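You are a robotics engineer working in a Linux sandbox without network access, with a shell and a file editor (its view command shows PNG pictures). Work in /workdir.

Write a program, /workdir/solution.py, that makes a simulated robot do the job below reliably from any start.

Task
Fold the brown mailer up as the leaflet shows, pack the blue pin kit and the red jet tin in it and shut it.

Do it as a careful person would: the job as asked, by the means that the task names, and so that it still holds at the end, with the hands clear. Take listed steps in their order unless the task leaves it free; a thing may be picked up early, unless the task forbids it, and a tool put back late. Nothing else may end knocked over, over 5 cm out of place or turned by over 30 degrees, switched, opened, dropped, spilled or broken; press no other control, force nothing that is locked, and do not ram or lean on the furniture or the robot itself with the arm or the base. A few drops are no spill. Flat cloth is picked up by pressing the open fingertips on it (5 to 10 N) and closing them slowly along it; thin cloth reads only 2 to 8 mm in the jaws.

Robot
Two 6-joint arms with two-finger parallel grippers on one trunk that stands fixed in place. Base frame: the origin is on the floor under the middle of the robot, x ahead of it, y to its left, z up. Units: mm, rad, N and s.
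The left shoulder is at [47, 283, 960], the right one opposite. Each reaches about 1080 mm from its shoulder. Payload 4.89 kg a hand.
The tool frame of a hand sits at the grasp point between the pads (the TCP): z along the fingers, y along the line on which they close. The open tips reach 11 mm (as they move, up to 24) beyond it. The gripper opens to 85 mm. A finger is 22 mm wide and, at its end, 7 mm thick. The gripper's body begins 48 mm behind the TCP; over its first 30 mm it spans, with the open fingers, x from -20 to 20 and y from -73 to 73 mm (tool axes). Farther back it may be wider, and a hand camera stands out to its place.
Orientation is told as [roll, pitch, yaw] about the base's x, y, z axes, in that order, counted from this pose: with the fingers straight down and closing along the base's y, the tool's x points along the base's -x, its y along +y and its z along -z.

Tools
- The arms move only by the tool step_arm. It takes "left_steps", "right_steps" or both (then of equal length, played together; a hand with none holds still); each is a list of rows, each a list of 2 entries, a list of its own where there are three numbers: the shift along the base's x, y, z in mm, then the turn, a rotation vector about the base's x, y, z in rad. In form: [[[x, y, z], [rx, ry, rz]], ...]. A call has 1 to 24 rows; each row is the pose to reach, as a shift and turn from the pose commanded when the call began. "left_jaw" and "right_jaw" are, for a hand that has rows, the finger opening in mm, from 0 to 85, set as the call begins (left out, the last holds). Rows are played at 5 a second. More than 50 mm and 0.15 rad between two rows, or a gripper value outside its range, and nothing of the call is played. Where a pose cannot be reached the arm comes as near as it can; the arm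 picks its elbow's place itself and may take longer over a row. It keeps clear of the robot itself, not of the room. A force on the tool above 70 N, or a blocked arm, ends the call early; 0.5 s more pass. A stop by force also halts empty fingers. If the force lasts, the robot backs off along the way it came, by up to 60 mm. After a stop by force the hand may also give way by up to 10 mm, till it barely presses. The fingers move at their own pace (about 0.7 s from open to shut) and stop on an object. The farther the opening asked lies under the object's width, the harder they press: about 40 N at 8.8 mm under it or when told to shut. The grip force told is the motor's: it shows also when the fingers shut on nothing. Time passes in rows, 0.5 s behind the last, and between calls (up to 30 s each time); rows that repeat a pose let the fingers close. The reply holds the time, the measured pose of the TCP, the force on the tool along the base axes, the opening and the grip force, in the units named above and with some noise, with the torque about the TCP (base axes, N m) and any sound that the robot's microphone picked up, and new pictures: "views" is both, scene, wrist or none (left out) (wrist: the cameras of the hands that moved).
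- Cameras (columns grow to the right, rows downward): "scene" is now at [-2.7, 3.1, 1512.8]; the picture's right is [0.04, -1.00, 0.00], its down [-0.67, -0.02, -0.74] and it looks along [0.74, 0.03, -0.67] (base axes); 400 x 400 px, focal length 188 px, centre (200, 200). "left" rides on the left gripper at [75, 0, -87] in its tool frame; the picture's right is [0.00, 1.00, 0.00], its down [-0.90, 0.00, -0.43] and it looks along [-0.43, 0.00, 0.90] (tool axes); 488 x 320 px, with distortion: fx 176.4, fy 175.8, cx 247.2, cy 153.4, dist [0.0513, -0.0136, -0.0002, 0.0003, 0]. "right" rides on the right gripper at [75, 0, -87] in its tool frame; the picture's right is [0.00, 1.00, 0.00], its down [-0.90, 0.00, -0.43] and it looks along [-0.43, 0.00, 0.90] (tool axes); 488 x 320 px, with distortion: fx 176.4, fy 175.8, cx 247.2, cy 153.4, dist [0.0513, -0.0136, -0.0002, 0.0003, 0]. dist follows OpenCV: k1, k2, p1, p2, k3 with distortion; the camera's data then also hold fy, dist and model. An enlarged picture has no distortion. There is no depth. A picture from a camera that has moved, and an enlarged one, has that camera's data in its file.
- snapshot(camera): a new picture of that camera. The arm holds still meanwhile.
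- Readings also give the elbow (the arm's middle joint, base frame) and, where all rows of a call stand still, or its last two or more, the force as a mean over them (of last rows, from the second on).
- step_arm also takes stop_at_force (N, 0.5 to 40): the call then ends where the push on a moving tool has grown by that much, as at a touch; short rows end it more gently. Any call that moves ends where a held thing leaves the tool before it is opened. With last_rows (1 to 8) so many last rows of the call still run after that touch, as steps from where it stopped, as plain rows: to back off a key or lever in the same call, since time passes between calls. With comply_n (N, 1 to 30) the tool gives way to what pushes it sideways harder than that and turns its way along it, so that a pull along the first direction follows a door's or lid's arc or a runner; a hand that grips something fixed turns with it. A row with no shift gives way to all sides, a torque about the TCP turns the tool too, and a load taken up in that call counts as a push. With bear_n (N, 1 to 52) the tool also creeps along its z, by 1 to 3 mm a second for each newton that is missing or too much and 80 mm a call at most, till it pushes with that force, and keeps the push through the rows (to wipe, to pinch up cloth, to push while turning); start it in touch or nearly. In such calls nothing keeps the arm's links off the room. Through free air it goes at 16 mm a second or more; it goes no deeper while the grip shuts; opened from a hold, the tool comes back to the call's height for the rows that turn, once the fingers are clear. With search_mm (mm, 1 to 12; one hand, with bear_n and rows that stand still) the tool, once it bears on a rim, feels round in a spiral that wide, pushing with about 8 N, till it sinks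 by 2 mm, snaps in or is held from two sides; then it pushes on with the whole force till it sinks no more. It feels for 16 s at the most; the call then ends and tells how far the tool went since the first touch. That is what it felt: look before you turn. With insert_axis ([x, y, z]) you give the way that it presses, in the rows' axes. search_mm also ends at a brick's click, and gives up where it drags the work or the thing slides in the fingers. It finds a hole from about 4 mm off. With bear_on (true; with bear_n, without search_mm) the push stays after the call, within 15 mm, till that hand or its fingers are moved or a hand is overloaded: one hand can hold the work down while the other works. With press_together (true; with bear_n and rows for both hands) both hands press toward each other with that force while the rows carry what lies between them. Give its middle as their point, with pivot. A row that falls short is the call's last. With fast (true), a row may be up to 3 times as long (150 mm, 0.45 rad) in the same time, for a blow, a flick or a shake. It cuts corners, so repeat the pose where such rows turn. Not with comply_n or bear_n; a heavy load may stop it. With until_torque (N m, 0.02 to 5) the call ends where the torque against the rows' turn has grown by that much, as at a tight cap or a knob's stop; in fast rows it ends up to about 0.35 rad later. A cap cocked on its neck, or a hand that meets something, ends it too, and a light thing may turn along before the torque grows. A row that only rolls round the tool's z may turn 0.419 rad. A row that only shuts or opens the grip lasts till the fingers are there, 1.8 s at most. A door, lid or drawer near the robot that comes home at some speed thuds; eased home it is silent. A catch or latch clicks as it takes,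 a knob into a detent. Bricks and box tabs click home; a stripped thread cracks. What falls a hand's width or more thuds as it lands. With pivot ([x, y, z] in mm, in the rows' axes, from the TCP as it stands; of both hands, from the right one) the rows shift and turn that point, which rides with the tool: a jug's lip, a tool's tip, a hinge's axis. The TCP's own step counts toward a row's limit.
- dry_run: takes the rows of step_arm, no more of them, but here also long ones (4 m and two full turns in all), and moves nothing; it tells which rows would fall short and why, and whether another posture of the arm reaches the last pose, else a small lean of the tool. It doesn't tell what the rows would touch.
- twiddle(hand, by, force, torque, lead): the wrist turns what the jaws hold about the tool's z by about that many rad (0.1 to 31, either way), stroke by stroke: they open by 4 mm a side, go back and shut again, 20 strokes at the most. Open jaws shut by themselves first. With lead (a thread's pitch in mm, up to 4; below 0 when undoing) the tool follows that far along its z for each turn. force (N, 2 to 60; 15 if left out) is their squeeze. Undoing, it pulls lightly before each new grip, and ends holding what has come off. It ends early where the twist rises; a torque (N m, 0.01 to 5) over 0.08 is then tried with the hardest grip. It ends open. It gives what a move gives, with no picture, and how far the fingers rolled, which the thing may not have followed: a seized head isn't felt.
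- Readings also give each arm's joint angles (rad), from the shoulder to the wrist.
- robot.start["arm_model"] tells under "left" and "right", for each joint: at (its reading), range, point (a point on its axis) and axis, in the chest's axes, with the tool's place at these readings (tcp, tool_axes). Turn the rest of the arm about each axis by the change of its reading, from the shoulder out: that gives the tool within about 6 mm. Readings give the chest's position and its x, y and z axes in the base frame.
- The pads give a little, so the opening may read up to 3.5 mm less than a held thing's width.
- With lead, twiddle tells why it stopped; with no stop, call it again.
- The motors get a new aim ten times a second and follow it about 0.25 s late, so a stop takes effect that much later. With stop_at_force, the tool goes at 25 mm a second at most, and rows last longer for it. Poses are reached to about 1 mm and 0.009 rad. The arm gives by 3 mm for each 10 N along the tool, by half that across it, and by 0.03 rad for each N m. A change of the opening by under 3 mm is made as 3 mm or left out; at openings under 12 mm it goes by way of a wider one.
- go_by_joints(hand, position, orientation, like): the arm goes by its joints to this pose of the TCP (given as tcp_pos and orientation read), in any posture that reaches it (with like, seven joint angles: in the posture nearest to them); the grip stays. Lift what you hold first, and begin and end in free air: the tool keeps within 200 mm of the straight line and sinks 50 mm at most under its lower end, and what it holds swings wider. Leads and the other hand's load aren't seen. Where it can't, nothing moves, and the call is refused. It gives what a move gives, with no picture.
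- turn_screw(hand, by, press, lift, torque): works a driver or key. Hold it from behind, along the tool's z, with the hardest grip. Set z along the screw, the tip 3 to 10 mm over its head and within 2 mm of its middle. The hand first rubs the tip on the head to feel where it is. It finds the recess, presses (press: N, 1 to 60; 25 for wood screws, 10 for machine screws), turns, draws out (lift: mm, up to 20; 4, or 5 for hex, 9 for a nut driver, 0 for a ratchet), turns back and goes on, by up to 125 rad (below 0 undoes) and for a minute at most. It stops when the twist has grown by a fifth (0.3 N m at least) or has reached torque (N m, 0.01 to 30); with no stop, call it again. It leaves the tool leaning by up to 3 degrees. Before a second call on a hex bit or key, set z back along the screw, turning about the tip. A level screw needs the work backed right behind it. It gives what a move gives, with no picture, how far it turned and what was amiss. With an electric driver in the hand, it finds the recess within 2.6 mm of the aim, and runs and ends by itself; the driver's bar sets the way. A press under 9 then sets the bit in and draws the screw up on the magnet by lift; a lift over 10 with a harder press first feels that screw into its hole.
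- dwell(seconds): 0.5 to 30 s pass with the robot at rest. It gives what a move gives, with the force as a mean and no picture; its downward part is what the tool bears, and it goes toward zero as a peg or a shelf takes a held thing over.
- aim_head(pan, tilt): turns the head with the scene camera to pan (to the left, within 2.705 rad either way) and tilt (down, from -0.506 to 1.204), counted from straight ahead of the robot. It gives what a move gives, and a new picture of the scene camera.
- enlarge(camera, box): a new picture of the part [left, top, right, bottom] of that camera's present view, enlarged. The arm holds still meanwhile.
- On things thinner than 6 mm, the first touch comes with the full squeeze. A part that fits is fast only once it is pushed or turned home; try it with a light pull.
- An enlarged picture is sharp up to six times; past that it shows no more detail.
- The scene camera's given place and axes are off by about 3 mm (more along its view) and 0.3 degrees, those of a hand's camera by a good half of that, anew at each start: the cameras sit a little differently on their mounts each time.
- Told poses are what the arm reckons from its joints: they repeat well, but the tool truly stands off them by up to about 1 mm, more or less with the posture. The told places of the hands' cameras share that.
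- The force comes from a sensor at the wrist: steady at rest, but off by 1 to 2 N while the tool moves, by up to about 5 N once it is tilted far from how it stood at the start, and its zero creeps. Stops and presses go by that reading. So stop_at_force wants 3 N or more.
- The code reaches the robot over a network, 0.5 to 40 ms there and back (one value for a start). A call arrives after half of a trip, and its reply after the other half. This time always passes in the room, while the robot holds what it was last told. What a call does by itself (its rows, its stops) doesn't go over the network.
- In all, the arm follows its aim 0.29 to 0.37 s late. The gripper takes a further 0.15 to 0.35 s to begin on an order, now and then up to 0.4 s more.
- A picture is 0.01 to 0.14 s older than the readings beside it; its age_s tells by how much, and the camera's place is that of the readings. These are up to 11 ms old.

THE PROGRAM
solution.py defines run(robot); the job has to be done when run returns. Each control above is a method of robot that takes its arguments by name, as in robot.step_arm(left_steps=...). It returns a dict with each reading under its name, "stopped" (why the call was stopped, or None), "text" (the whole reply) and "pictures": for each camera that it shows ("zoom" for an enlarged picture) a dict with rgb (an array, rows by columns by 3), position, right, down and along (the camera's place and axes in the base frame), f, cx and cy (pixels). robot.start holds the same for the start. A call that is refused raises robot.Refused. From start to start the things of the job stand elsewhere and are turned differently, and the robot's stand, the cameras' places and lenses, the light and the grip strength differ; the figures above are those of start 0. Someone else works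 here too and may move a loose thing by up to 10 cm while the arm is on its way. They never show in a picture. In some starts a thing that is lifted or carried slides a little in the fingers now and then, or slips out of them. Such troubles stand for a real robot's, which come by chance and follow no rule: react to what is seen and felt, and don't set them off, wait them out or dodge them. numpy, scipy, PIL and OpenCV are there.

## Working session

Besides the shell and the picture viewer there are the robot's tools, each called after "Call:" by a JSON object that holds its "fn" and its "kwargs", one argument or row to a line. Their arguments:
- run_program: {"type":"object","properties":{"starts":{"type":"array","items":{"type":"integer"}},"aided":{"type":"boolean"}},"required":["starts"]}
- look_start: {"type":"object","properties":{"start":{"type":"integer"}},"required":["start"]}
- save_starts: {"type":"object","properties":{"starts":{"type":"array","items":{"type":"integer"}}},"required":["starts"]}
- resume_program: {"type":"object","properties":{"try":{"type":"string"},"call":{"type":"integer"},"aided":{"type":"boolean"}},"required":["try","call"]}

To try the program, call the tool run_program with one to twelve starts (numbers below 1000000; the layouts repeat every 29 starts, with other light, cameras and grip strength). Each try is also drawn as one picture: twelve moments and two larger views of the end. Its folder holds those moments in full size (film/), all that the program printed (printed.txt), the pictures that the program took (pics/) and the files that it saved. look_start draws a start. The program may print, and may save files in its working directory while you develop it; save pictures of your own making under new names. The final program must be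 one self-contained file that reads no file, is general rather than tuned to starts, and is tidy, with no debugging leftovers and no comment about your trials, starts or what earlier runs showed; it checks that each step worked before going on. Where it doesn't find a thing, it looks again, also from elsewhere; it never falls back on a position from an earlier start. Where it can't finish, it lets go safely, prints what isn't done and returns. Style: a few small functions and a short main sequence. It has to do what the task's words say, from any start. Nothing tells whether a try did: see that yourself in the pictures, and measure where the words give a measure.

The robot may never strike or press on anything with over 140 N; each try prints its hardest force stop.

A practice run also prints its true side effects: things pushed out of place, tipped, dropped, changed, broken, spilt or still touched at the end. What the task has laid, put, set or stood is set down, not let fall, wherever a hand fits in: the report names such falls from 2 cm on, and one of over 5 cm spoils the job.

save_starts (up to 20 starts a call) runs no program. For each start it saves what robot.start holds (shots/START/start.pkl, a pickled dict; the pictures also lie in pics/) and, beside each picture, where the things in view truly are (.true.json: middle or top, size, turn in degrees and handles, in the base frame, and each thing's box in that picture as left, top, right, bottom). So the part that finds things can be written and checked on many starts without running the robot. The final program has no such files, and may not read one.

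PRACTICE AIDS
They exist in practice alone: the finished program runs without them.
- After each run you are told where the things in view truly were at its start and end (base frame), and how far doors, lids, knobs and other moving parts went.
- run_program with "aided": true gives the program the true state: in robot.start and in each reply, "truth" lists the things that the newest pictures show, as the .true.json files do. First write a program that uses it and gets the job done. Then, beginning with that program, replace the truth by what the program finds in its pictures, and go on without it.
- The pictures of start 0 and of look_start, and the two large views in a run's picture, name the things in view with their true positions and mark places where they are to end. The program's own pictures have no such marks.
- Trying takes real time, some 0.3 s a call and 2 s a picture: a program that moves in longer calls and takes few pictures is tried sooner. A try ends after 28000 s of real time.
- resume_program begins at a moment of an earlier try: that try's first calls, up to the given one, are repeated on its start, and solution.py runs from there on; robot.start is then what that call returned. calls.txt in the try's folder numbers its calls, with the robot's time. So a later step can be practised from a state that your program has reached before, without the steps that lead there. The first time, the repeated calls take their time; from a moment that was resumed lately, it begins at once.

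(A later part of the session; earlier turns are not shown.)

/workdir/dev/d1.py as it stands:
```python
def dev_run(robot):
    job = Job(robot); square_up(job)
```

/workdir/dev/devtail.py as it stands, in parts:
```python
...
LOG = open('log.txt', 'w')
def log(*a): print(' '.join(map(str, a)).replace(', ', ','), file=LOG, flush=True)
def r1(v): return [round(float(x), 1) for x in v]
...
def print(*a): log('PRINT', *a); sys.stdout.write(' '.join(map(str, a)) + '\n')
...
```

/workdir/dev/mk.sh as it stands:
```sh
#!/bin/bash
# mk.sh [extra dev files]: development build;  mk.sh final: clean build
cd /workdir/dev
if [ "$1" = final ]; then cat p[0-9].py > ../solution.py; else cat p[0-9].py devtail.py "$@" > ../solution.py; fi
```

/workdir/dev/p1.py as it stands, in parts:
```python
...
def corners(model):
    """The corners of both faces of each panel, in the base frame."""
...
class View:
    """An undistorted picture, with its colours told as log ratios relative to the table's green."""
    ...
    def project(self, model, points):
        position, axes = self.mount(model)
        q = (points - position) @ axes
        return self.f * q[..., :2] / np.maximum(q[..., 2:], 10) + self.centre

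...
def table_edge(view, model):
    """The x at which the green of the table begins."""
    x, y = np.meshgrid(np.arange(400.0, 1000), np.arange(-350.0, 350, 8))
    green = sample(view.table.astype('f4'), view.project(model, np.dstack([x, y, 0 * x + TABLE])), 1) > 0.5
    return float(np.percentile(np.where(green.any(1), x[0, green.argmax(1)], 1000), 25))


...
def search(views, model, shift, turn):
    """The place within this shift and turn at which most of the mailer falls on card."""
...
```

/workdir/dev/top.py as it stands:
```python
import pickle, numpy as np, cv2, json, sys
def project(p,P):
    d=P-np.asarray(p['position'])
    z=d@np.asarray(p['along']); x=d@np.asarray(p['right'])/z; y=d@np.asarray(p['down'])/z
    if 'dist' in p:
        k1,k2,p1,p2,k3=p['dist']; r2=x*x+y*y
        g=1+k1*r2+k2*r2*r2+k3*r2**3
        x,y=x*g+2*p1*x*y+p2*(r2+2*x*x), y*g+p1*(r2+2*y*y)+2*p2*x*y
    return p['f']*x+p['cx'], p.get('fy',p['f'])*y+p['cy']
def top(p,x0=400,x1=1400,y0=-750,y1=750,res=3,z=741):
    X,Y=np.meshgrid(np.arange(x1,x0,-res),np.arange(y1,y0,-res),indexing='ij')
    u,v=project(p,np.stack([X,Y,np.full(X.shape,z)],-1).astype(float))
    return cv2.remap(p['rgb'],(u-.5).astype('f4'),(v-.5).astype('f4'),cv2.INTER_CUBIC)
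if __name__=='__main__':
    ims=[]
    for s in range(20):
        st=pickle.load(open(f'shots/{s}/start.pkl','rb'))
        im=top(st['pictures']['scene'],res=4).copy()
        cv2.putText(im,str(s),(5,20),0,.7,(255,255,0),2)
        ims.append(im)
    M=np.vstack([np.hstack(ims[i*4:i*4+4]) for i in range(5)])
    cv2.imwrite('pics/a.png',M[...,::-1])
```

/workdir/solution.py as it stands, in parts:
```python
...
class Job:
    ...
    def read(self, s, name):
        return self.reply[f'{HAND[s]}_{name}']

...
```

```bash
cd /workdir/dev && cat p4.py p9.py
```

```text
# ---------------------------------------------------------------------------------- folding the tray

def pin(job, s, u, v, R, height=3):
    """Hold the mailer down at this point with the shut fingers, by about 20 N."""
    job.move({s: [job.at((u, v, height + z), R) for z in (85, 45)]}, {s: 0}, step=35)
    job.descend(s, job.at((u, v, height + low(R) + 5), R))
    job.move({s: [job.at((u, v, height + low(R) - 11.5), R)]}, step=4, hold=1)
    if job.read(s, 'wrist_force')[2] < 8:
        raise Fumble('the fingers found nothing to hold down')


def on_wall(job, s, pitch=0, roll=0, up=0):
    """The pose of a hand that grips the front wall, the mailer tipped forward or toward that hand."""
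    tipped = rot(V, roll * s) @ rot(U, pitch)
    return job.at((98 * s, -56.5, 1.5) + tipped @ (-63 * s, 0, 30 + up), tipped @ tool(20 * s, 0, (s, 0)))


def take_wall(job, s):
    pitch = np.clip(90 - job.model['front'], -5, 12)
    job.move({s: [on_wall(job, s, pitch, up=up) for up in (110, 50)]}, {s: 40}, step=35)
    job.descend(s, on_wall(job, s, pitch))
    if not 1 < job.set_jaw(s, 0, hold=3) < 6:
        raise Fumble('the fingers missed the front wall')


def fold_front(job):
    """Scoop the front wall up from beyond the table's edge."""
    def push(angle):
        R = tool(ramp(angle, [0, 60, 130], [10, 25, 35]), ramp(angle, [0, 60, 130], [-50, -40, -5]))
        return job.behind((30, -56.5, 1.5), -V, Z, 62, angle, ramp(angle, [0, 60], [57, 46]), R)

    pin(job, -1, -5, 22, tool(-35, 10))
    p, R = push(-8)
    toward = rot(Z, job.model['yaw']) @ -V
    job.move({1: [(p + 45 * toward + z * Z, R) for z in (150, 20)] + [(p + 30 * toward, R), (p, R)]}, step=35)
    job.move({1: [push(a) for a in (*range(0, 41, 5), *range(50, 151, 10), 155, 160, 160)]})
    job.wait(6)
    job.move({1: [push(a) for a in range(140, 69, -10)] + [job.at((60, -100, 110), tool(25, -20))]})
    job.move({-1: [job.raised(-1, 20), job.at((-30, 10, 110), tool(-35, 10))]})


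def fold_back(job):
    """Tip the blank by its front wall to get a finger under the lid, and raise the back wall by it."""
    hinge, flat, steep = np.array([75, 56.5, 1.5]), tool(72), tool(45, 25)

    def lift(angle):
        arm = rot(U, angle) @ (-13, ramp(angle, [16, 60], [196, 184]), -14)
        return job.at(hinge + arm, tool(ramp(angle, [20, 60], [72, 50])))

    def push(angle, radius=47):
        return job.behind(hinge, V, Z, 63 if radius < 63 else 230, angle, radius, steep)

    job.move({1: [job.at((125, 248, z), flat) for z in (130, 55)]}, step=35)
    take_wall(job, -1)
    job.move({-1: [on_wall(job, -1, 64)]}, step=4, turn=0.06, hold=1)
    job.move({1: [job.at((105, 248, 42), flat), lift(16)]}, step=15)
    job.move({-1: [on_wall(job, -1, -4)]}, step=4, turn=0.06)
    job.let_go(-1, 24, on_wall(job, -1, -4, up=70))
    pin(job, -1, 45, -19, tool(-15, -13))
    job.move({1: [lift(a) for a in range(20, 97, 4)]})
    job.move({1: [push(96, 170), push(96, 50)]}, step=15)
    job.move({1: [push(a) for a in (*range(100, 151, 5), 156, 156, 162, 162)]})
    job.wait(6)
    job.move({1: [push(a) for a in range(140, 79, -10)] + [job.at(p, steep) for p in ((110, 85, 40), (190, 100, 90))]})
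    job.move({-1: [job.raised(-1, 85)]})


def fold_ears(job, s):
    """Push in the front and the back ear of one side."""
    R = tool(52 * s)

    def push(end, angle):
        return job.behind((95 * s, 60 * end, 22), s * U, -end * V, 52, angle, ramp(angle, [0, 80], [41, 35]), R)

    def beside(v, z):
        return job.at((175 * s, v, z), R)

    job.move({-s: [job.at((-130 * s, -30, 130), tool(-10 * s, -5))], s: [beside(0, 130)]}, step=40)
    pin(job, -s, -15 * s, 0, tool(-10 * s, -5))
    for end in (-1, 1):
        job.move({s: [beside(85 * end, 80), beside(85 * end, 30), push(end, -18)]})
        job.move({s: [push(end, a) for a in (*range(0, 91, 10), *range(100, 161, 11))]}, hold=1)
        job.wait(5)
        job.move({s: [push(end, a) for a in range(145, 59, -15)] + [beside(20 * end, 40), beside(20 * end, 100)]})
    job.move({-s: [job.raised(-s, 110)]})


def nudge_lid(job, s, start, end, hold=1):
    """Push the lid from behind, from one angle to the other, so that the back wall stands upright."""
    R = tool(50 * s)

    def push(angle, u=66):
        return job.at((u * s, 58, 64) + rot(U, angle) @ (0, ramp(angle, [40, 90], [138, 126]), -13), R)

    job.move({s: [job.at((175 * s, 60, 190), R), push(start, 125), push(start)]}, step=35)
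    job.move({s: [push(a) for a in np.linspace(start, end, 10)]}, hold=hold)
    job.move({s: [push(a) for a in np.linspace(end, 60, 8)] + [push(60, 125), job.at((190 * s, 40, 190), R)]}, step=35)


def raise_side(job, s):
    """Tip the tray to get a finger under a side flap, raise it, and crease it at the wall's top."""
    R = tool(50 * s)

    def lift(angle):
        u, z, _ = (98.2, 1.5, 0) + rot(Z, angle) @ (112, -ramp(angle, [0, 50], [10, 7]), 0)
        return job.at((s * u, 0, max(z, 8)), R)

    def crease(angle):
        hinge = (s * ramp(angle, [0, 100], [99.5, 96]), 0, 66)
        return job.behind(hinge, Z, -s * U, 60, angle, 45, tool(s * ramp(angle, [0, 100], [50, 25])))

    take_wall(job, -s)
    job.move({-s: [on_wall(job, -s, -1)]})
    if job.model['lid'] < -8:
        nudge_lid(job, s, 40, 110, hold=10)
    job.move({s: [job.at((255 * s, 0, z), R) for z in (130, 30)]})
    job.move({-s: [on_wall(job, -s, 0, 10)]}, step=4, turn=0.04, hold=1)
    job.move({s: [job.at((245 * s, 0, 9), R), lift(0)]}, step=12)
    job.move({-s: [on_wall(job, -s)], s: [lift(14)]}, step=4, turn=0.04)
    job.move({s: [lift(a) for a in range(20, 86, 5)]})
    job.move({s: [crease(a) for a in range(0, 101, 10)]}, hold=2)
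    job.move({s: [crease(a) for a in range(90, 19, -14)] + [job.at((u * s, 0, 140), R) for u in (135, 190)]})
    job.let_go(-s, 20, on_wall(job, -s, up=80))


def roll_side(job, s):
    """Close the jaws round a creased side flap, so that it rolls over the ears and its tabs click home."""
    def around(lean, height, opening, out=1.5):
        """The pose with the outer fingertip at this height on the outer wall."""
        u, z, _ = (99.7 + out, height, 0) + rot(Z, -lean) @ (-opening / 2, 0, 0)
        return job.at((s * u, 0, z), tool(lean * s), opening)

    take_wall(job, -s)
    job.move({-s: [on_wall(job, -s, 1)]})
    nudge_lid(job, s, 52, 94)
    job.move({s: [job.at((190 * s, 0, 120), tool(50 * s)), around(58, 50, 0, 75)]})
    job.move({s: [around(58, 30, 62, 70)]}, {s: 62}, hold=1)
    job.move({s: [around(58, 39, 62, 20), around(58, 39, 62)]}, step=6)
    job.move({s: [around(48.6, 21, 62)]}, step=4)
    for lean, height, opening in ((42, 22, 54), (34, 22, 47), (26, 19, 40), (15, 15, 34), (3, 11, 29)):
        job.move({s: [around(lean, height, opening)]}, {s: opening}, turn=0.08, hold=1)
    # Leaning out again lifts the tabs over the base while the jaws close.
    for lean, opening, jaw in ((9, 23, 20), (6, 14, 13), (0, 9.7, 0), (-5, 9.7, 0), (0, 9.7, 0)):
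        job.move({s: [around(lean, 11, opening, 0)]}, {s: jaw}, turn=0.05, hold=2)
    job.let_go(s, 20, around(0, 90, 9.7, 0))
    job.move({s: [job.at((90 * s, 0, 90), tool())]}, {s: 0}, hold=2)
    job.move({s: [job.at((90 * s, 0, 73), tool())]})
    job.move({s: [job.at((90 * s, 0, 59), tool())]}, step=2, hold=3)
    job.move({s: [job.at((90 * s, 0, 100), tool())]})
    job.let_go(-s, 24, on_wall(job, -s, 1, up=80))


# ----------------------------------------------------------------------------------------- packing

def packed_at(job, item):
    """The u of an item that the last pictures show in the tray, or None."""
    spots = np.vstack([view.ground(job.model, pixels_of(item.colour(view)), 18) for view in job.views])
    u, v, _ = ((spots - origin(job.model)) @ rot(Z, job.model['yaw'])).T
    u = u[(abs(u) < 90) & (abs(v) < 56)]
    return float(np.percentile(u, [3, 97]).mean()) if len(u) > 40 else None


def make_room(job, s):
    """Push the pin kit toward one end of the tray; the open hand only fits into its middle."""
    u, R = s * packed_at(job, KIT), tool(-8 * s, -8)
    start = max(u - 45, -45)
    job.move({s: [job.at(p, R) for p in ((150 * s, -30, 130), (start * s, 4, 100), (start * s, 4, 50))]}, step=35)
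    job.descend(s, job.at((start * s, 4, 10), R))
    job.move({s: [job.at((u * s, 4, z), R) for u, z in ((16, 10), (4, 12), (4, 110))]}, step=15)
    job.move({s: [job.at((150 * s, -30, 130), R)]}, step=40)


def pack(job, item, u):
    """Carry an item round the lid's wing into the tray, and set it down at this u."""
    s, place = pick(job, item, locate(job, item))
    R = tool(0, -12)

    def above(u, v, height):
        return job.at((u, v, height + 3 + low(R)), R, item.width)

    job.move({s: [over_item(s, item, place, 30, item.width), above(230 * s, -10, 30), above(150 * s, -10, 80),
                  above(u, 4, 80)]}, step=35)
    if not holds(job, s, item):
        raise Fumble(f'the {item.name} slipped')
    job.move({s: [above(u, 4, 30)]}, step=15)
    set_down(job, s, item, above(u, 4, -1))
    job.move({s: [job.at((160 * s, -30, 140), tool(15 * s))]}, step=40)


# ---------------------------------------------------------------------------------------- shutting
# Here the lid's angle is counted from shut (0) to upright (90), and the flap's from straight.

def on_lid(lid, flap, distance):
    """A point on the outer face of the flap at this distance from its fold; of the lid, if below 0."""
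    raised = rot(U, -lid)
    beyond = rot(U, flap if distance > 0 else 0) @ (0, -distance, 1.5)
    return (0, 56.5, 64.5) + raised @ ((0, -109.5, 0) + beyond)


def on_flap(job, s, bend=0, up=22):
    """The pose of a hand that grips the flap of the upright lid, bent forward by this angle."""
    R = rot(U, bend - 1)
    return job.at((-15 * s, 58.4, 174) + up * R @ Z, R @ tool(10 * s, 0, (s, 0)))


def take_flap(job, s):
    job.move({s: [job.at((170 * s, -10, 275), tool(10 * s, 0, (s, 0))), on_flap(job, s, up=85),
                  on_flap(job, s, up=68)]}, {s: 50}, step=40)
    job.descend(s, on_flap(job, s))
    if not 1 < job.set_jaw(s, 0, hold=3) < 6:
        raise Fumble('the fingers missed the flap')


def fold_wing(job, s):
    """Push in one wing while the other hand steadies the lid."""
    R = tool(62 * s)

    def push(angle):
        return job.behind((87 * s, 56.5, 128), s * U, -V, 54, angle, ramp(angle, [0, 80], [44, 40]), R)

    take_flap(job, -s)
    job.move({s: [job.at((185 * s, 85, 135), R), push(-18)]}, step=25)
    job.move({s: [push(a) for a in range(0, 161, 10)]}, hold=1)
    job.wait(4)
    job.move({s: [push(a) for a in range(145, 59, -15)] + [job.at((175 * s, 10, 135), R)]})
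    job.let_go(-s, 30, on_flap(job, -s, up=90))
    job.move({-s: [job.at((-190 * s, 0, 265), tool(-20 * s, 0, (-s, 0)))]}, step=40)


def hold_tray(job):
    pin(job, -1, -102, 0, tool(-20, 0, (-1, 0)), height=65)


def bend_flap(job):
    hold_tray(job)
    take_flap(job, 1)
    job.move({1: [on_flap(job, 1, bend) for bend in range(5, 91, 5)]}, hold=1)
    job.wait(3)
    job.move({1: [on_flap(job, 1, bend) for bend in range(80, 49, -10)]})
    job.let_go(1, 30, on_flap(job, 1, 50, 85))
    job.move({1: [job.at((170, -10, 250), tool(20, 0, (1, 0)))], -1: [job.raised(-1, 40)]}, step=40)


def shut(job):
    """Lower the lid, curl its flap between the jaws, lead it in behind the front wall and press."""
    def finger_on(point, finger, opening, lean):
        """The pose with the front (-1) or the back (1) fingertip at this point."""
        R = rot(U, -lean)
        return job.at(point - finger * opening / 2 * R @ V, R @ tool(camera=(1, 0)), opening)

    def lead(lid, flap, up=0):
        return finger_on(on_lid(lid, flap, 33) + (up + 7 * np.sin(np.radians(max(0, lid - flap - 8)))) * Z, -1, 74, 8)

    hold_tray(job)
    job.move({1: [job.at((170, 20, 270), tool(10, 0, (1, 0))), lead(92, 48, 40)]}, {1: 74}, step=35)
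    job.move({1: [lead(92, 48)]}, step=20)
    job.move({1: [lead(lid, ramp(lid, [38, 90], [62, 50])) for lid in range(86, 37, -4)]}, hold=1)
    for flap in (70, 80, 90, 99, 108, 116):
        opening = 72 * np.cos(np.radians(flap / 2)) + 6
        job.move({1: [finger_on(on_lid(37, flap, 36), -1, opening, 37 - flap / 2)]}, {1: opening}, hold=1)
    job.move({1: [finger_on(on_lid(lid, flap, 36), -1, opening, lid - flap / 2)
                  for lid, flap in ((34, 116), (31, 116), (28, 116), (24, 112))]}, hold=1)
    job.move({1: [finger_on(on_lid(lid, 0, -back), 1, opening, lean) for lid, back, lean in (
        (23, 35, -26), (21, 34, -18), (18, 32, -10), (18, 32, -10), (14, 30, -5),
        (10, 30, 0), (6, 30, 0), (2, 30, 0), (-1, 30, 0), (-3, 30, 0))]}, hold=2)
    job.wait(5)
    job.move({s: [job.raised(s, 50)] for s in HAND})


# ------------------------------------------------------------------------------------ the sequence

def attempt(job, action, *arguments, leaves=None):
    """Try a step and look at the result. leaves: the fold angles that it should leave."""
    leaves = leaves or {}
    try:
        action(job, *arguments)
        job.model.update(leaves)
    except Fumble as trouble:
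        print(f'{action.__name__}: {trouble}')
        withdraw(job)
        job.model = {**dict.fromkeys(leaves, 0), **job.model}
    look(job, leaves)


def fold(job, least, leaves, action, *arguments):
    """Repeat a step until the pictures show these folds at their least angles."""
    for _ in range(3):
        attempt(job, action, *arguments, leaves=leaves)
        if all(job.model[name] > angle for name, angle in least.items()):
            return
    raise Stuck(f'{action.__name__} left a fold short of its angle')


def square_up(job):
    """Clear the items out of the way and bring the blank to the table's edge."""
    stand_back(job)
    survey(job)
    look(job)
    job.model['edge'] = np.mean([table_edge(view, job.model) for view in job.views[1:]])
    for _ in range(10):
        places = {item: locate(job, item) for item in (KIT, TIN)}
        blocking = [(item, p) for item, p in places.items() if in_the_way(job.model, item, p['x'], p['y'])]
        if blocking:
            attempt(job, clear_away, *blocking[0])
        elif not squared(job.model):
            attempt(job, slide_blank)
        else:
            return
    raise Stuck("the blank isn't square to the table's edge")


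def fold_tray(job):
    ears = {(name, s): -12 for name in ('front ear', 'back ear') for s in HAND}
    fold(job, {'front': 68}, {'front': 87, ('front ear', 1): -20, ('front ear', -1): -20}, fold_front)
    fold(job, {'back': 65}, {'back': 81, 'lid': -30, **ears}, fold_back)
    for s in HAND:
        ears = (('front ear', s), ('back ear', s))
        fold(job, dict.fromkeys(ears, 65), dict.fromkeys(ears, 87), fold_ears, s)
    for s in HAND:
        outer, top, inner = (('outer', s), ('top', s), ('inner', s))
        fold(job, {outer: 25, top: 20}, {outer: 46, top: 41, inner: 3, 'lid': 0}, raise_side, s)
        fold(job, {outer: 80, inner: 70}, {outer: 90, top: 83, inner: 97}, roll_side, s)


def pack_items(job):
    for _ in range(10):
        kit, tin = packed_at(job, KIT), packed_at(job, TIN)
        if kit is None:
            attempt(job, pack, KIT, -12)
        elif tin is not None:
            return
        elif abs(kit) < 42:
            attempt(job, make_room, 1 if kit > 0 else -1)
        else:
            attempt(job, pack, TIN, -20 * np.sign(kit))
    raise Stuck("the items aren't both in the tray")


def shut_lid(job):
    for s in HAND:
        fold(job, {('wing', s): 75}, {('wing', s): 92}, fold_wing, s)
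    fold(job, {'flap': 30}, {'flap': 49}, bend_flap)
    fold(job, {'lid': 82, 'flap': 70}, {'lid': 90, 'flap': 88}, shut)


def run(robot):
    job = Job(robot)
    steps = [('fold the mailer', square_up), ('fold the mailer', fold_tray),
             ('pack the items', pack_items), ('shut the mailer', shut_lid)]
    for done, (_, step) in enumerate(steps):
        try:
            step(job)
        except (Stuck, Fumble, robot.Refused) as trouble:
            print(f'Stopped: {trouble}. Not done:', ', '.join(dict(steps[done:])))
            return
    print('The mailer is folded, packed and shut.')
```

```bash
cd /workdir/dev && python3 - <<'E'
s=open('devtail.py').read()
s=s.replace("def log(*a): print(' '.join(map(str, a)).replace(', ', ','), file=LOG, flush=True)","def log(*a): LOG.write(' '.join(map(str, a)).replace(', ', ',') + '\\n'); LOG.flush()")
open('devtail.py','w').write(s)
E
./mk.sh d1.py; python3 -m py_compile ../solution.py; nproc
```

```text
2
```

Call:
{"fn": "run_program", "kwargs": {
  "starts": [0],
  "aided": true
}}

```text
start 0: the program ran to its end; ended at 44 s after 38 calls; force stops 0; side effects: none; picture: runs/030_start0/film.png
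truly, at the start (base frame, mm): brown mailer middle [769.0, 41.0, 741.0], turned -103.0 degrees; blue pin kit middle [820.0, 391.0, 749.0], turned 141.0 degrees; brown mailer inside top [773.0, 40.0, 743.0], turned -103.0 degrees; red jet tin middle [825.0, -355.0, 749.0], turned -41.0 degrees; brown mailer right inner wall middle [723.0, -153.0, 741.0], turned to 0.0 degrees (shut 90.0, open 0.0); brown mailer right front ear middle [657.0, -56.0, 741.0], turned to -0.0 degrees (shut 90.0, open 0.0); brown mailer left front ear middle [712.0, 178.0, 741.0], turned to -0.0 degrees (shut 90.0, open 0.0); brown mailer right wall top middle [731.0, -119.0, 741.0], turned to 0.0 degrees (shut 90.0, open 0.0); brown mailer right outer wall middle [739.0, -86.0, 741.0], turned to -0.0 degrees (shut 90.0, open 0.0); brown mailer front wall middle [684.0, 61.0, 741.0], turned to 0.0 degrees (shut 90.0, open 0.0); brown mailer left wall top middle [807.0, 201.0, 741.0], turned to 0.0 degrees (shut 90.0, open 0.0); brown mailer left outer wall middle [799.0, 168.0, 741.0], turned to -0.0 degrees (shut 90.0, open 0.0); brown mailer left inner wall middle [815.0, 235.0, 741.0], turned to 0.0 degrees (shut 90.0, open 0.0); brown mailer right back ear middle [826.0, -96.0, 741.0], turned to 0.0 degrees (shut 90.0, open 0.0); brown mailer left back ear middle [881.0, 138.0, 741.0], turned to 0.0 degrees (shut 90.0, open 0.0); brown mailer back wall middle [855.0, 21.0, 741.0], turned to -0.0 degrees (shut 90.0, open 0.0)
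truly, at the end (base frame, mm): brown mailer middle [734.0, 1.0, 742.0], turned -92.0 degrees; blue pin kit middle [820.0, 391.0, 749.0], turned 141.0 degrees; brown mailer inside top [738.0, 1.0, 743.0], turned -92.0 degrees; red jet tin middle [825.0, -355.0, 749.0], turned -41.0 degrees; brown mailer left inner wall middle [741.0, 200.0, 742.0], turned to -0.0 degrees (shut 90.0, open 0.0); brown mailer right inner wall middle [726.0, -198.0, 742.0], turned to 0.0 degrees (shut 90.0, open 0.0); brown mailer left wall top middle [740.0, 165.0, 742.0], turned to 0.0 degrees (shut 90.0, open 0.0); brown mailer right wall top middle [727.0, -164.0, 742.0], turned to 0.0 degrees (shut 90.0, open 0.0); brown mailer left outer wall middle [739.0, 131.0, 742.0], turned to 0.0 degrees (shut 90.0, open 0.0); brown mailer right outer wall middle [728.0, -129.0, 742.0], turned to -0.0 degrees (shut 90.0, open 0.0); brown mailer right back ear middle [815.0, -123.0, 742.0], turned to -0.0 degrees (shut 90.0, open 0.0); brown mailer left back ear middle [825.0, 117.0, 742.0], turned to 0.0 degrees (shut 90.0, open 0.0); brown mailer left front ear middle [652.0, 124.0, 742.0], turned to 0.0 degrees (shut 90.0, open 0.0); brown mailer right front ear middle [642.0, -116.0, 741.0], turned to 0.0 degrees (shut 90.0, open 0.0); brown mailer right lid wing middle [904.0, -116.0, 742.0], turned to 0.0 degrees (shut 90.0, open 0.0); brown mailer left lid wing middle [913.0, 104.0, 742.0], turned to 0.0 degrees (shut 90.0, open 0.0)
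truly, parts that move: brown mailer right inner wall turns from 90 (shut) to 0 (open) degrees: 0 at the start, 0 to 0 on the way, 0 at the end; brown mailer right front ear turns from 90 (shut) to 0 (open) degrees: -0 at the start, -0 to -0 on the way, 0 at the end; brown mailer left front ear turns from 90 (shut) to 0 (open) degrees: -0 at the start, -0.1 to -0 on the way, 0 at the end; brown mailer right wall top turns from 90 (shut) to 0 (open) degrees: 0 at the start, 0 to 0 on the way, 0 at the end; brown mailer right outer wall turns from 90 (shut) to 0 (open) degrees: -0 at the start, -0 to -0 on the way, -0 at the end; brown mailer front wall turns from 90 (shut) to 0 (open) degrees: 0 at the start, -0.1 to 0 on the way, -0.1 at the end; brown mailer left wall top turns from 90 (shut) to 0 (open) degrees: 0 at the start, 0 to 0 on the way, 0 at the end; brown mailer left outer wall turns from 90 (shut) to 0 (open) degrees: -0 at the start, -0 to -0 on the way, 0 at the end
```

```bash
cd /workdir; grep -E "LOOK|MOVED|PRINT|END|find" runs/030_start0/log.txt; ls runs/030_start0 runs/030_start0/pics | head -60
```

```text
11 LOOK [144.2,43.0,-13.2] m399 cpu1 err [-0.8,2.0,-0.2]
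   find pin kit scene [819.4,391.1,141.7] [-0.6,0.1,0.7]
   find jet tin scene [824.5,-352.6,158.7] [-0.5,2.4,0.0]
   MOVED brown mailer [769.0,41.0,741.0] [737.0,13.0,742.0] -98.0 0
23 LOOK [83.2,16.4,-7.8] m326 cpu0 err [-0.8,1.4,0.2]
   find pin kit scene [819.2,391.2,141.3] [-0.8,0.2,0.3]
   find jet tin scene [824.4,-352.4,159.5] [-0.6,2.6,0.0]
   MOVED brown mailer [735.0,15.0,742.0] [733.0,1.0,742.0] -92.0 0
35 LOOK [82.0,2.4,-2.2] m347 cpu0 err [-1.0,1.4,-0.2]
   find pin kit scene [819.0,390.9,141.7] [-1.0,-0.1,0.7]
   find jet tin scene [824.3,-353.2,170.2] [-0.7,1.8,0.0]
END real 97 s 651.0
runs/030_start0:
calls.txt
film
film.png
log.txt
look011.pkl
look023.pkl
look035.pkl
pics
printed.txt
solution.py

runs/030_start0/pics:
000_left.json
000_left.png
000_right.json
000_right.png
000_scene.json
000_scene.png
002_scene.json
002_scene.png
004_zoom.json
004_zoom.png
005_right.json
005_right.png
006_left.json
006_left.png
007_scene.json
007_scene.png
009_zoom.json
009_zoom.png
010_right.json
010_right.png
011_left.json
011_left.png
012_zoom.json
012_zoom.png
013_zoom.json
013_zoom.png
014_zoom.json
014_zoom.png
023_zoom.json
023_zoom.png
024_right.json
024_right.png
025_left.json
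025_left.png
026_zoom.json
026_zoom.png
027_zoom.json
027_zoom.png
029_zoom.json
029_zoom.png
038_zoom.json
038_zoom.png
039_right.json
039_right.png
040_left.json
040_left.png
041_zoom.json
```

View /workdir/runs/030_start0/film.png

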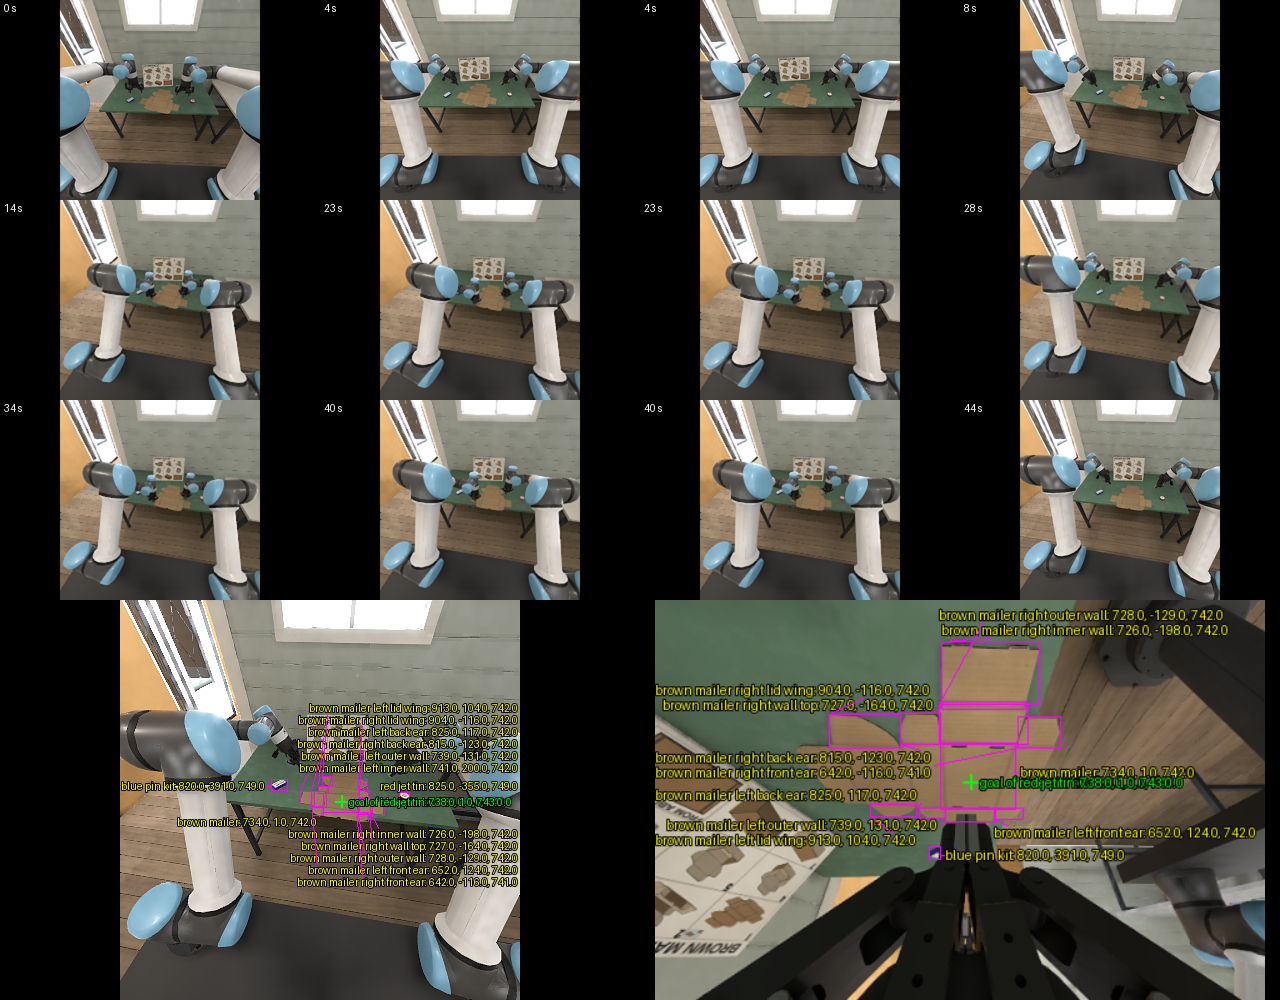

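```bash
cd /workdir && cat runs/030_start0/log.txt | cut -c1-200; cat dev/mont.py; cat dev/rect.py | head -30
```

```text
1 3 stand_back:401<square_up:858 l[-214.8,19.6,199.7]w0 r[214.5,19.3,199.9]w0  
3 6 stand_back:401<look:425 l[25.4,-214.9,200.4]w0 r[-64.3,206.1,199.8]w0  
8 10 stand_back:401<look:425 l[-213.7,-30.8,279.4]w0 r[204.2,69.2,280.1]w0  
11 LOOK [144.2,43.0,-13.2] m399 cpu1 err [-0.8,2.0,-0.2]
   find pin kit scene [819.4,391.1,141.7] [-0.6,0.1,0.7]
   find jet tin scene [824.5,-352.6,158.7] [-0.5,2.4,0.0]
15 14 slide_blank:550<attempt:838 l[-163.4,-78.4,12.1]w0 r[162.3,77.4,11.8]w0  
16 17 feel:357<slide_blank:553  r[162.1,78.2,-0.7]w0  stopped in row 7 (right hand): 
17 19 feel:357<slide_blank:553 l[-163.4,-78.3,-0.5]w0   stopped in row 7 (left hand): 
   MOVED brown mailer [769.0,41.0,741.0] [737.0,13.0,742.0] -98.0 0
18 23 slide_blank:557<attempt:838 l[-85.5,-130.8,2.5]w0L[-2,1,6] r[184.5,77.7,-0.0]w0  
19 24 slide_blank:560<attempt:838 l[-161.3,-76.4,60.3]w0 r[160.4,76.1,60.1]w0  
20 28 stand_back:401<look:425 l[-215.9,20.0,199.8]w0 r[214.9,19.9,200.3]w0  
23 LOOK [83.2,16.4,-7.8] m326 cpu0 err [-0.8,1.4,0.2]
   find pin kit scene [819.2,391.2,141.3] [-0.8,0.2,0.3]
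   find jet tin scene [824.4,-352.4,159.5] [-0.6,2.6,0.0]
27 32 slide_blank:550<attempt:838 l[-163.2,-78.2,12.0]w0 r[162.2,78.3,12.4]w0  
28 34 feel:357<slide_blank:553  r[162.4,77.7,-0.6]w0  stopped in row 7 (right hand): 
29 36 feel:357<slide_blank:553 l[-163.6,-78.7,-0.4]w0   stopped in row 7 (left hand): 
   MOVED brown mailer [735.0,15.0,742.0] [733.0,1.0,742.0] -92.0 0
30 39 slide_blank:557<attempt:838 l[-128.8,-91.7,2.1]w0L[-1,2,4] r[160.5,89.9,1.4]w0  
31 40 slide_blank:560<attempt:838 l[-161.3,-76.9,59.5]w0 r[160.1,75.5,59.5]w0  
32 43 stand_back:401<look:425 l[-216.0,19.6,200.3]w0 r[214.5,19.9,199.8]w0  
35 LOOK [82.0,2.4,-2.2] m347 cpu0 err [-1.0,1.4,-0.2]
   find pin kit scene [819.0,390.9,141.7] [-1.0,-0.1,0.7]
   find jet tin scene [824.3,-353.2,170.2] [-0.7,1.8,0.0]
END real 97 s 651.0
import sys, glob, cv2, numpy as np, os
runs=sorted(glob.glob('/workdir/runs/*'))
a=sys.argv[1:]
run=runs[-1]
if a and not a[0].isdigit() and a[0][0]=='r': run=glob.glob('/workdir/runs/'+a[0][1:]+'*')[0]; a=a[1:]
fs=[f for f in sorted(glob.glob(run+'/pics/*.png')) if (int(os.path.basename(f).split('_')[0]) in map(int,a) if a else not os.path.basename(f).startswith('000'))]
n=len(fs); cols=min(n,4 if n>6 else 3); H=400 if n>6 else 480
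ims=[]
for f in fs:
    im=cv2.imread(f); k=H/max(im.shape[:2]) 
    im=cv2.resize(im,None,fx=k,fy=k,interpolation=cv2.INTER_CUBIC)
    im=(255*(im/255.)**0.75).astype('u1')
    t=np.zeros((H if any(cv2.imread(q).shape[0]==400 for q in fs) else int(H*.66),H,3),'u1'); t[:im.shape[0],:im.shape[1]]=im[:H,:H]
    cv2.putText(t,os.path.basename(f)[:-4],(4,16),0,.5,(0,255,255),1); ims.append(t)
while len(ims)%cols: ims.append(ims[0]*0)
cv2.imwrite('/workdir/pics/a.png',np.vstack([np.hstack(ims[i:i+cols]) for i in range(0,len(ims),cols)]))
print(run,n)
import json, numpy as np, cv2
from top import project
def load(f):
    p=json.load(open(f+'.json')); p['rgb']=cv2.imread(f+'.png')[...,::-1].copy(); return p
if __name__=='__main__':
    a=np.radians(-85); M=np.array([[np.cos(a),-np.sin(a),0],[np.sin(a),np.cos(a),0],[0,0,1]]); o=np.array([708,0,743.])
    k=3
    U,V=np.meshgrid(np.arange(-250,250,1/k),np.arange(310,-140,-1/k))
    P=o+np.stack([U,V,0*U],-1)@M.T
    out=None
    for n in ['002_right','003_zoom','004_zoom','005_zoom','006_zoom']:
        p=load('/workdir/runs/005_start2/pics/'+n)
        u,v=project(p,P)
        im=cv2.remap(p['rgb'],(u-.5).astype('f4'),(v-.5).astype('f4'),cv2.INTER_CUBIC)
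        m=(u>2)&(u<485)&(v>2)&(v<318)
        if out is None: out=im
        else: out[m]=im[m]
    for x in range(-250,251,50):
        cv2.line(out,((x+250)*k,0),((x+250)*k,2000),(255,255,255),1); cv2.putText(out,str(x),((x+250)*k+2,12),0,.5,(255,255,0))
    for y in range(-100,301,50):
        cv2.line(out,(0,(310-y)*k),(2000,(310-y)*k),(255,255,255),1); cv2.putText(out,str(y),(2,(310-y)*k-2),0,.5,(255,255,0))
    cv2.imwrite('/workdir/pics/a.png',out[...,::-1])
```

```bash
cd /workdir/dev && python3 mont.py r030 2 4 5 6 9 10 11 2>&1 | tail -3
```

```text
/workdir/runs/030_start0 7
```

View /workdir/pics/a.png

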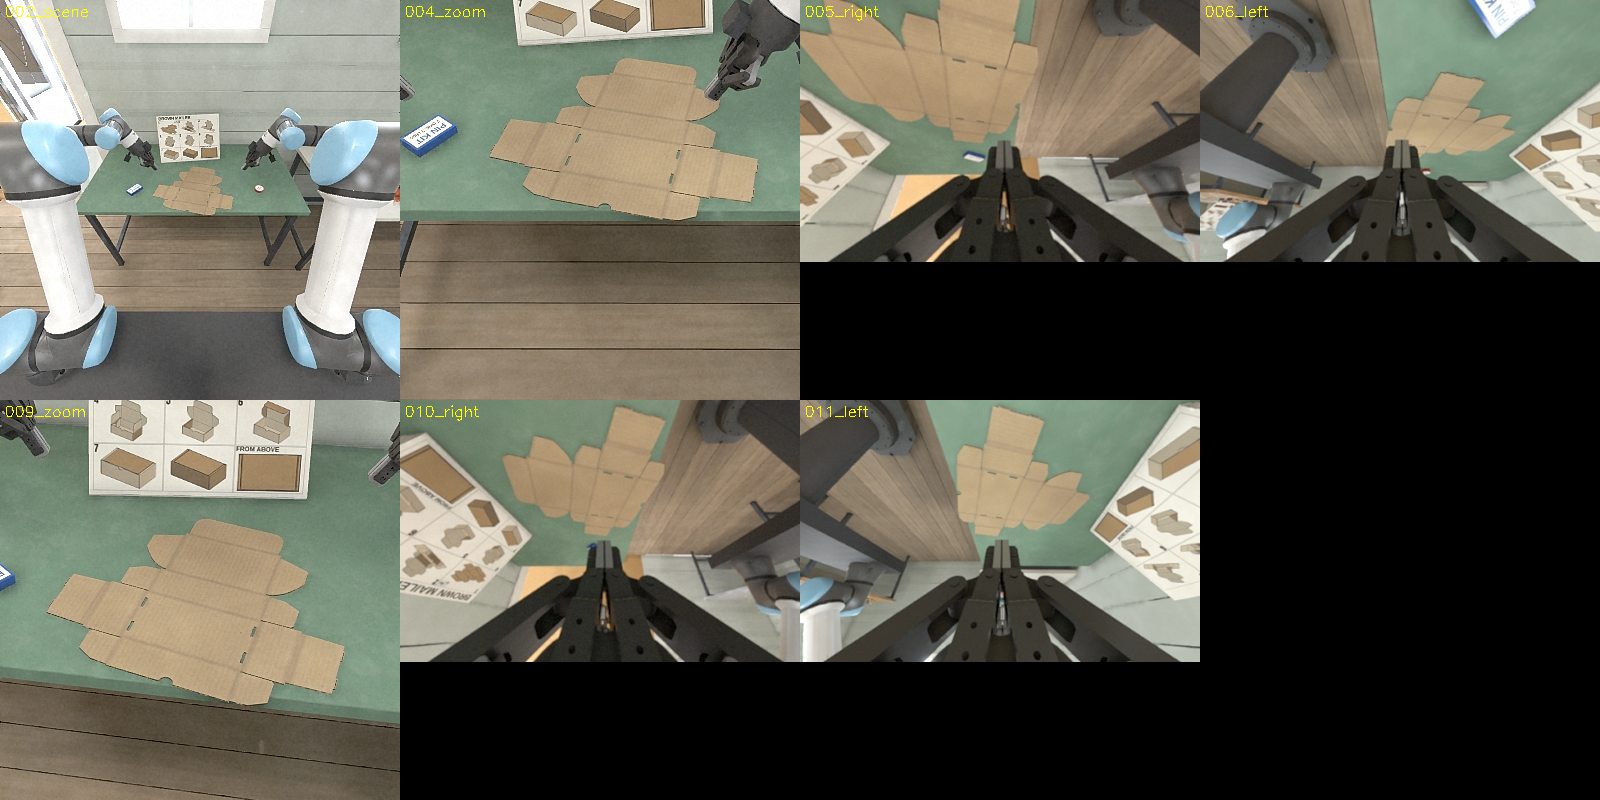

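```bash
cd /workdir/dev && grep -n "def " st.py lib.py | head -60; sed -n 1,45p st.py; cat v1.py | head -40
```

```text
st.py:2:def state(g, **k):
st.py:4:def pull(g, x, y, yaw):
st.py:14:def front_wall(g):
st.py:16:    def at(a):
st.py:28:def held(g, s, pitch=0, roll=0, up=0):
st.py:32:def take_front(g, s, park):
st.py:37:def leave_front(g, s, pitch=5):
st.py:41:def pinned(g, u, v, R, force): return g.W((u, v, 1 + low(R) - force * 0.45), R)
st.py:42:def back_wall(g):
st.py:44:    def lift(a):
st.py:47:    def push(a, r): return W(behind(H, V, Z, 63 if r < 63 else 230, a, r, RB), RB)
st.py:65:def ears(g, s):
st.py:67:    def at(e, a): return W(behind((95 * s, 60 * e, 22), s * U, -e * V, 52, a, ramp(a, [0, 80], [41, 35])[0], R), R)
st.py:79:def nudge(g, s, to, start=40):
st.py:81:    def at(a, u=66):
st.py:87:def look(g, tag=''):
st.py:90:def raise_side(g, s):
st.py:92:    def lift(a, r=112):
st.py:105:    def crease(a):
st.py:111:def roll_side(g, s):
st.py:113:    def jaw(lean, z, w, out=1.5):
st.py:135:def seat(g, s):
st.py:143:def pack(g, name, h, u, push=None):
st.py:166:def corner(th): return np.array([0, 56.5 - 109.5 * np.cos(np.radians(th)), 64.5 + 109.5 * np.sin(np.radians(th))])
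st.py:167:def on_flap(g, s, th=91, be=0, off=22):
st.py:170:def wing(g, s):
st.py:172:    def at(a): return W(behind((87 * s, 56.5, 128), s * U, -V, 54, a, ramp(a, [0, 80], [44, 40])[0], R), R)
st.py:182:def leave_flap(g, s):
st.py:187:def flap(g):
st.py:198:def pin_side(g):
st.py:202:def on_lid(th, a):
st.py:204:def on_face(th, be, a):
st.py:206:def finger_at(g, p, which, w, lean):
st.py:209:def shut(g):
st.py:211:    def lead(th, be): return finger_at(g, on_face(th, be, 33) + (0, 0, 7 * np.sin(np.radians(max(0, th - be - 8)))), -1, 74, 8)
lib.py:6:def log(*a):
lib.py:8:def rot(axis, deg):
lib.py:11:def r1(v): return [round(float(x), 1) for x in v]
lib.py:12:def unit(v):
lib.py:14:def aim(z, x):
lib.py:17:def reach(w):
lib.py:19:def nearest(line, p):
lib.py:28:    def __init__(s, robot):
lib.py:34:    def set_frame(s, x, y, yaw): s.o = np.array([x, y, 740.]); s.M = rot('z', yaw)
lib.py:35:    def pose(s, h):
lib.py:37:    def sync(s, h): s.cmd[h] = s.pose(h)
lib.py:38:    def note(s, r):
lib.py:41:    def frame_truth(s):
lib.py:43:    def W(s, p, R, w=0):
lib.py:47:    def tip(s, h):
lib.py:50:    def by(s, h, d): return s.cmd[h][0] + s.M @ np.array(d, float), s.cmd[h][1]
lib.py:51:    def force(s, h): return s.M.T @ np.array(s.last[h + '_wrist_force'])
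lib.py:52:    def move(s, left=None, right=None, step=30, turn=0.14, jaws=None, hold=0, tag='', **kw):
lib.py:85:    def joints(s, h, pose, **kw):
lib.py:88:    def zoom(s, cam='scene', at=(0, 40, 30), half=260, tag=''):
lib.py:107:def tool(lean=(0, 0), cam=(0, -1)):
lib.py:112:def low(R, w=0):
lib.py:118:def finger_outline():
lib.py:126:def behind(hinge, flat, up, length, angle, radius, R):
lib.py:133:def ramp(a, xs, *ys): return [float(np.interp(a, xs, y)) for y in ys]
MOCK = lambda g: g.robot.__dict__.get('mock')
def state(g, **k):
    g.state = {**getattr(g, 'state', {}), **k}
def pull(g, x, y, yaw):
    W = g.W; R = tool()
    g.move(**{HAND[s]: [W((195 * s, 75, 150), R), W((195 * s, 75, 10), R)] for s in HAND}, jaws={'left': 0, 'right': 0}, step=40, hold=1)
    z = {}
    for s, h in HAND.items():
        touch(g, h); z[s] = g.tip(h)[2] + 0.4
    a = {s: [W((195 * s, 75, z[s]), R), W((195 * s, 63.5, z[s]), R)] for s in HAND}
    g.set_frame(x, y, yaw)
    g.move(**{HAND[s]: a[s] + [W((195 * s, 63.5, z[s]), R)] for s in HAND}, step=8, hold=1, tag='pull')
    g.move(**{HAND[s]: [W((195 * s, 70, 10), R), W((195 * s, 70, 130), R)] for s in HAND})
def front_wall(g):
    W = g.W; RP = tool((-35, 10)); state(g, fw=0)
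    def at(a):
        lu, lv = ramp(a, [0, 60, 130], [10, 25, 35], [-50, -40, -5]); R = tool((lu, lv))
        return W(behind((30, -56.5, 1.5), -V, Z, 62, a, ramp(a, [0, 60], [57, 46])[0], R), R)
    p, R = at(-8)
    g.move(left=[W((-5, 22, 100), RP), W((-5, 22, 16), RP)], right=[(p + g.M @ (0, -40, 160), R), (p + g.M @ (0, -40, 20), R), (p + g.M @ (0, -30, 0), R), (p, R)], step=35, tag='ready')
    g.move(left=[pinned(g, -5, 22, RP, 24)], step=4, hold=1, tag='pinned'); state(g, fw=None)
    g.move(right=[at(a) for a in range(0, 41, 5)], tag='scoop')
    g.move(right=[at(a) for a in range(50, 151, 10)], hold=1, tag='over'); g.zoom(half=200)
    for a in (155, 160): g.move(right=[at(a)], hold=1, tag='more'); g.zoom(half=200)
    g.robot.dwell(seconds=6); g.n += 1
    g.move(right=[at(a) for a in range(140, 69, -10)] + [W((60, -100, 110), tool((25, -20)))], tag='release'); state(g, fw=86)
    g.move(left=[g.by('left', (0, 0, 20)), W((-30, 10, 110), RP)], tag='unpin'); g.zoom(half=200, tag='free')
def held(g, s, pitch=0, roll=0, up=0):
    """pose of the hand of side s on the front wall, the other side rolled up"""
    R = rot('y', 20 * s) @ tool(cam=(s, 0)); c = np.array([98.0 * s, -56.5, 1.5]); T = rot('y', roll * s) @ rot('x', pitch)
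    return g.W(c + T @ np.array([-63.0 * s, 0, 30 + up]), T @ R)
def take_front(g, s, park):
    h = HAND[s]
    g.move(**{h: [held(g, s, 5, up=75)], HAND[-s]: park}, jaws={h: 40, HAND[-s]: 0}, step=35, tag='over wall')
    g.move(**{h: [held(g, s, 5)]}, step=20, tag='down')
    g.move(**{h: [held(g, s, 5)]}, jaws={h: 0}, hold=3, tag='grip')
def leave_front(g, s, pitch=5):
    h = HAND[s]
    g.move(**{h: [held(g, s, pitch)]}, jaws={h: 24}, hold=2)
    g.move(**{h: [held(g, s, pitch, up=70)]}, tag='off')
def pinned(g, u, v, R, force): return g.W((u, v, 1 + low(R) - force * 0.45), R)
def back_wall(g):
    W = g.W; RS = tool((72, 0)); RB = tool((45, 25)); H = np.array([75, 56.5, 1.5])
    def lift(a):
        an = np.radians(a); d, n = np.array([0, np.cos(an), np.sin(an)]), np.array([0, -np.sin(an), np.cos(an)])
from tr import *
import time, sys
exec(open('p0.py').read()+open('p1.py').read())
np.set_printoptions(precision=2,suppress=True,linewidth=200)
E=[];C=[]
for s in range(29):
    t0=time.time(); st=start(s); x=pose(truth(s))
    m=dict(x=750,y=0,yaw=0)
    m['edge']=table_edge(View('scene',st['pictures']['scene'],m),m)
    vs=[View(c,p,m) for c,p in st['pictures'].items()]
    m=search(vs[:1],m,250,180); c=np.array([m['x'],m['y'],m['yaw']]); t1=time.time()
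    m2,fit=refine(vs,m,{'x':20,'y':20,'yaw':10,**CAMERA_ERROR})
    w=lambda e:np.r_[e[:2],(e[2]+180)%360-180]
    e=w(np.array([m2['x'],m2['y'],m2['yaw']])-x); E.append(e)
    m3,_=refine(vs,{**m,'x':x[0],'y':x[1],'yaw':x[2]},{k:3*v for k,v in CAMERA_ERROR.items()}); C.append([m3[k] for k in CAMERA_ERROR])
    print(s,m['edge'],w(c-x),e,fit,'%.1f %.1f'%(t1-t0,time.time()-t1))
print(np.mean(E,0),np.std(E,0)); print(np.median(C,0)); print(1.48*np.median(abs(C-np.median(C,0)),0))
```

```bash
cd /workdir/dev && cat > off.py <<'E'
import json, glob, pickle, sys, os
exec(''.join(open(f'/workdir/dev/p{i}.py').read() for i in (0,1,2,3,4,9)))
np.set_printoptions(precision=2,suppress=True,linewidth=200)
def load(f):
    p=json.load(open(f+'.json')); p['rgb']=cv2.imread(f+'.png')[...,::-1].copy(); return p
def paint(v,model=None,k=1):
    im=np.dstack([v.card*200,v.table*120,v.card*0+ (~v.card&~v.table)*60]).astype('u1')
    return im
def draw(im,v,model,k,col=(0,255,255)):
    for p in corners(model):
        px=v.project(model,p[len(p)//2:]); cv2.polylines(im,[np.round(((px+.5)*k-.5)*8).astype('i4')],True,col,1,cv2.LINE_AA,3)
    return im
def sheet(ims,cols,f='/workdir/pics/a.png'):
    H=max(i.shape[0] for i in ims); W=max(i.shape[1] for i in ims); out=np.zeros((H*((len(ims)+cols-1)//cols),W*cols,3),'u1')
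    for n,i in enumerate(ims): out[n//cols*H:n//cols*H+i.shape[0],n%cols*W:n%cols*W+i.shape[1]]=i
    cv2.imwrite(f,out[...,::-1])
E
cat > t1.py <<'E'
from off import *
p=load('/workdir/runs/030_start0/pics/002_scene')
m={'x': 740, 'y': 0, 'yaw': -90}
v=View('scene',p,m); m['edge']=table_edge(v,m); print(m)
m2=search([v],{**m,'x':m['edge']+170,'y':0},280,180); print(m2)
sheet([draw(cv2.resize(paint(v),None,fx=2,fy=2),v,m2,2)],1)
E
python3 t1.py
```

```text
{'x': 740, 'y': 0, 'yaw': -90, 'edge': 624.0}
{'x': np.float64(674.0), 'y': np.float64(124.0), 'yaw': np.float64(-192.0), 'edge': 624.0}
```

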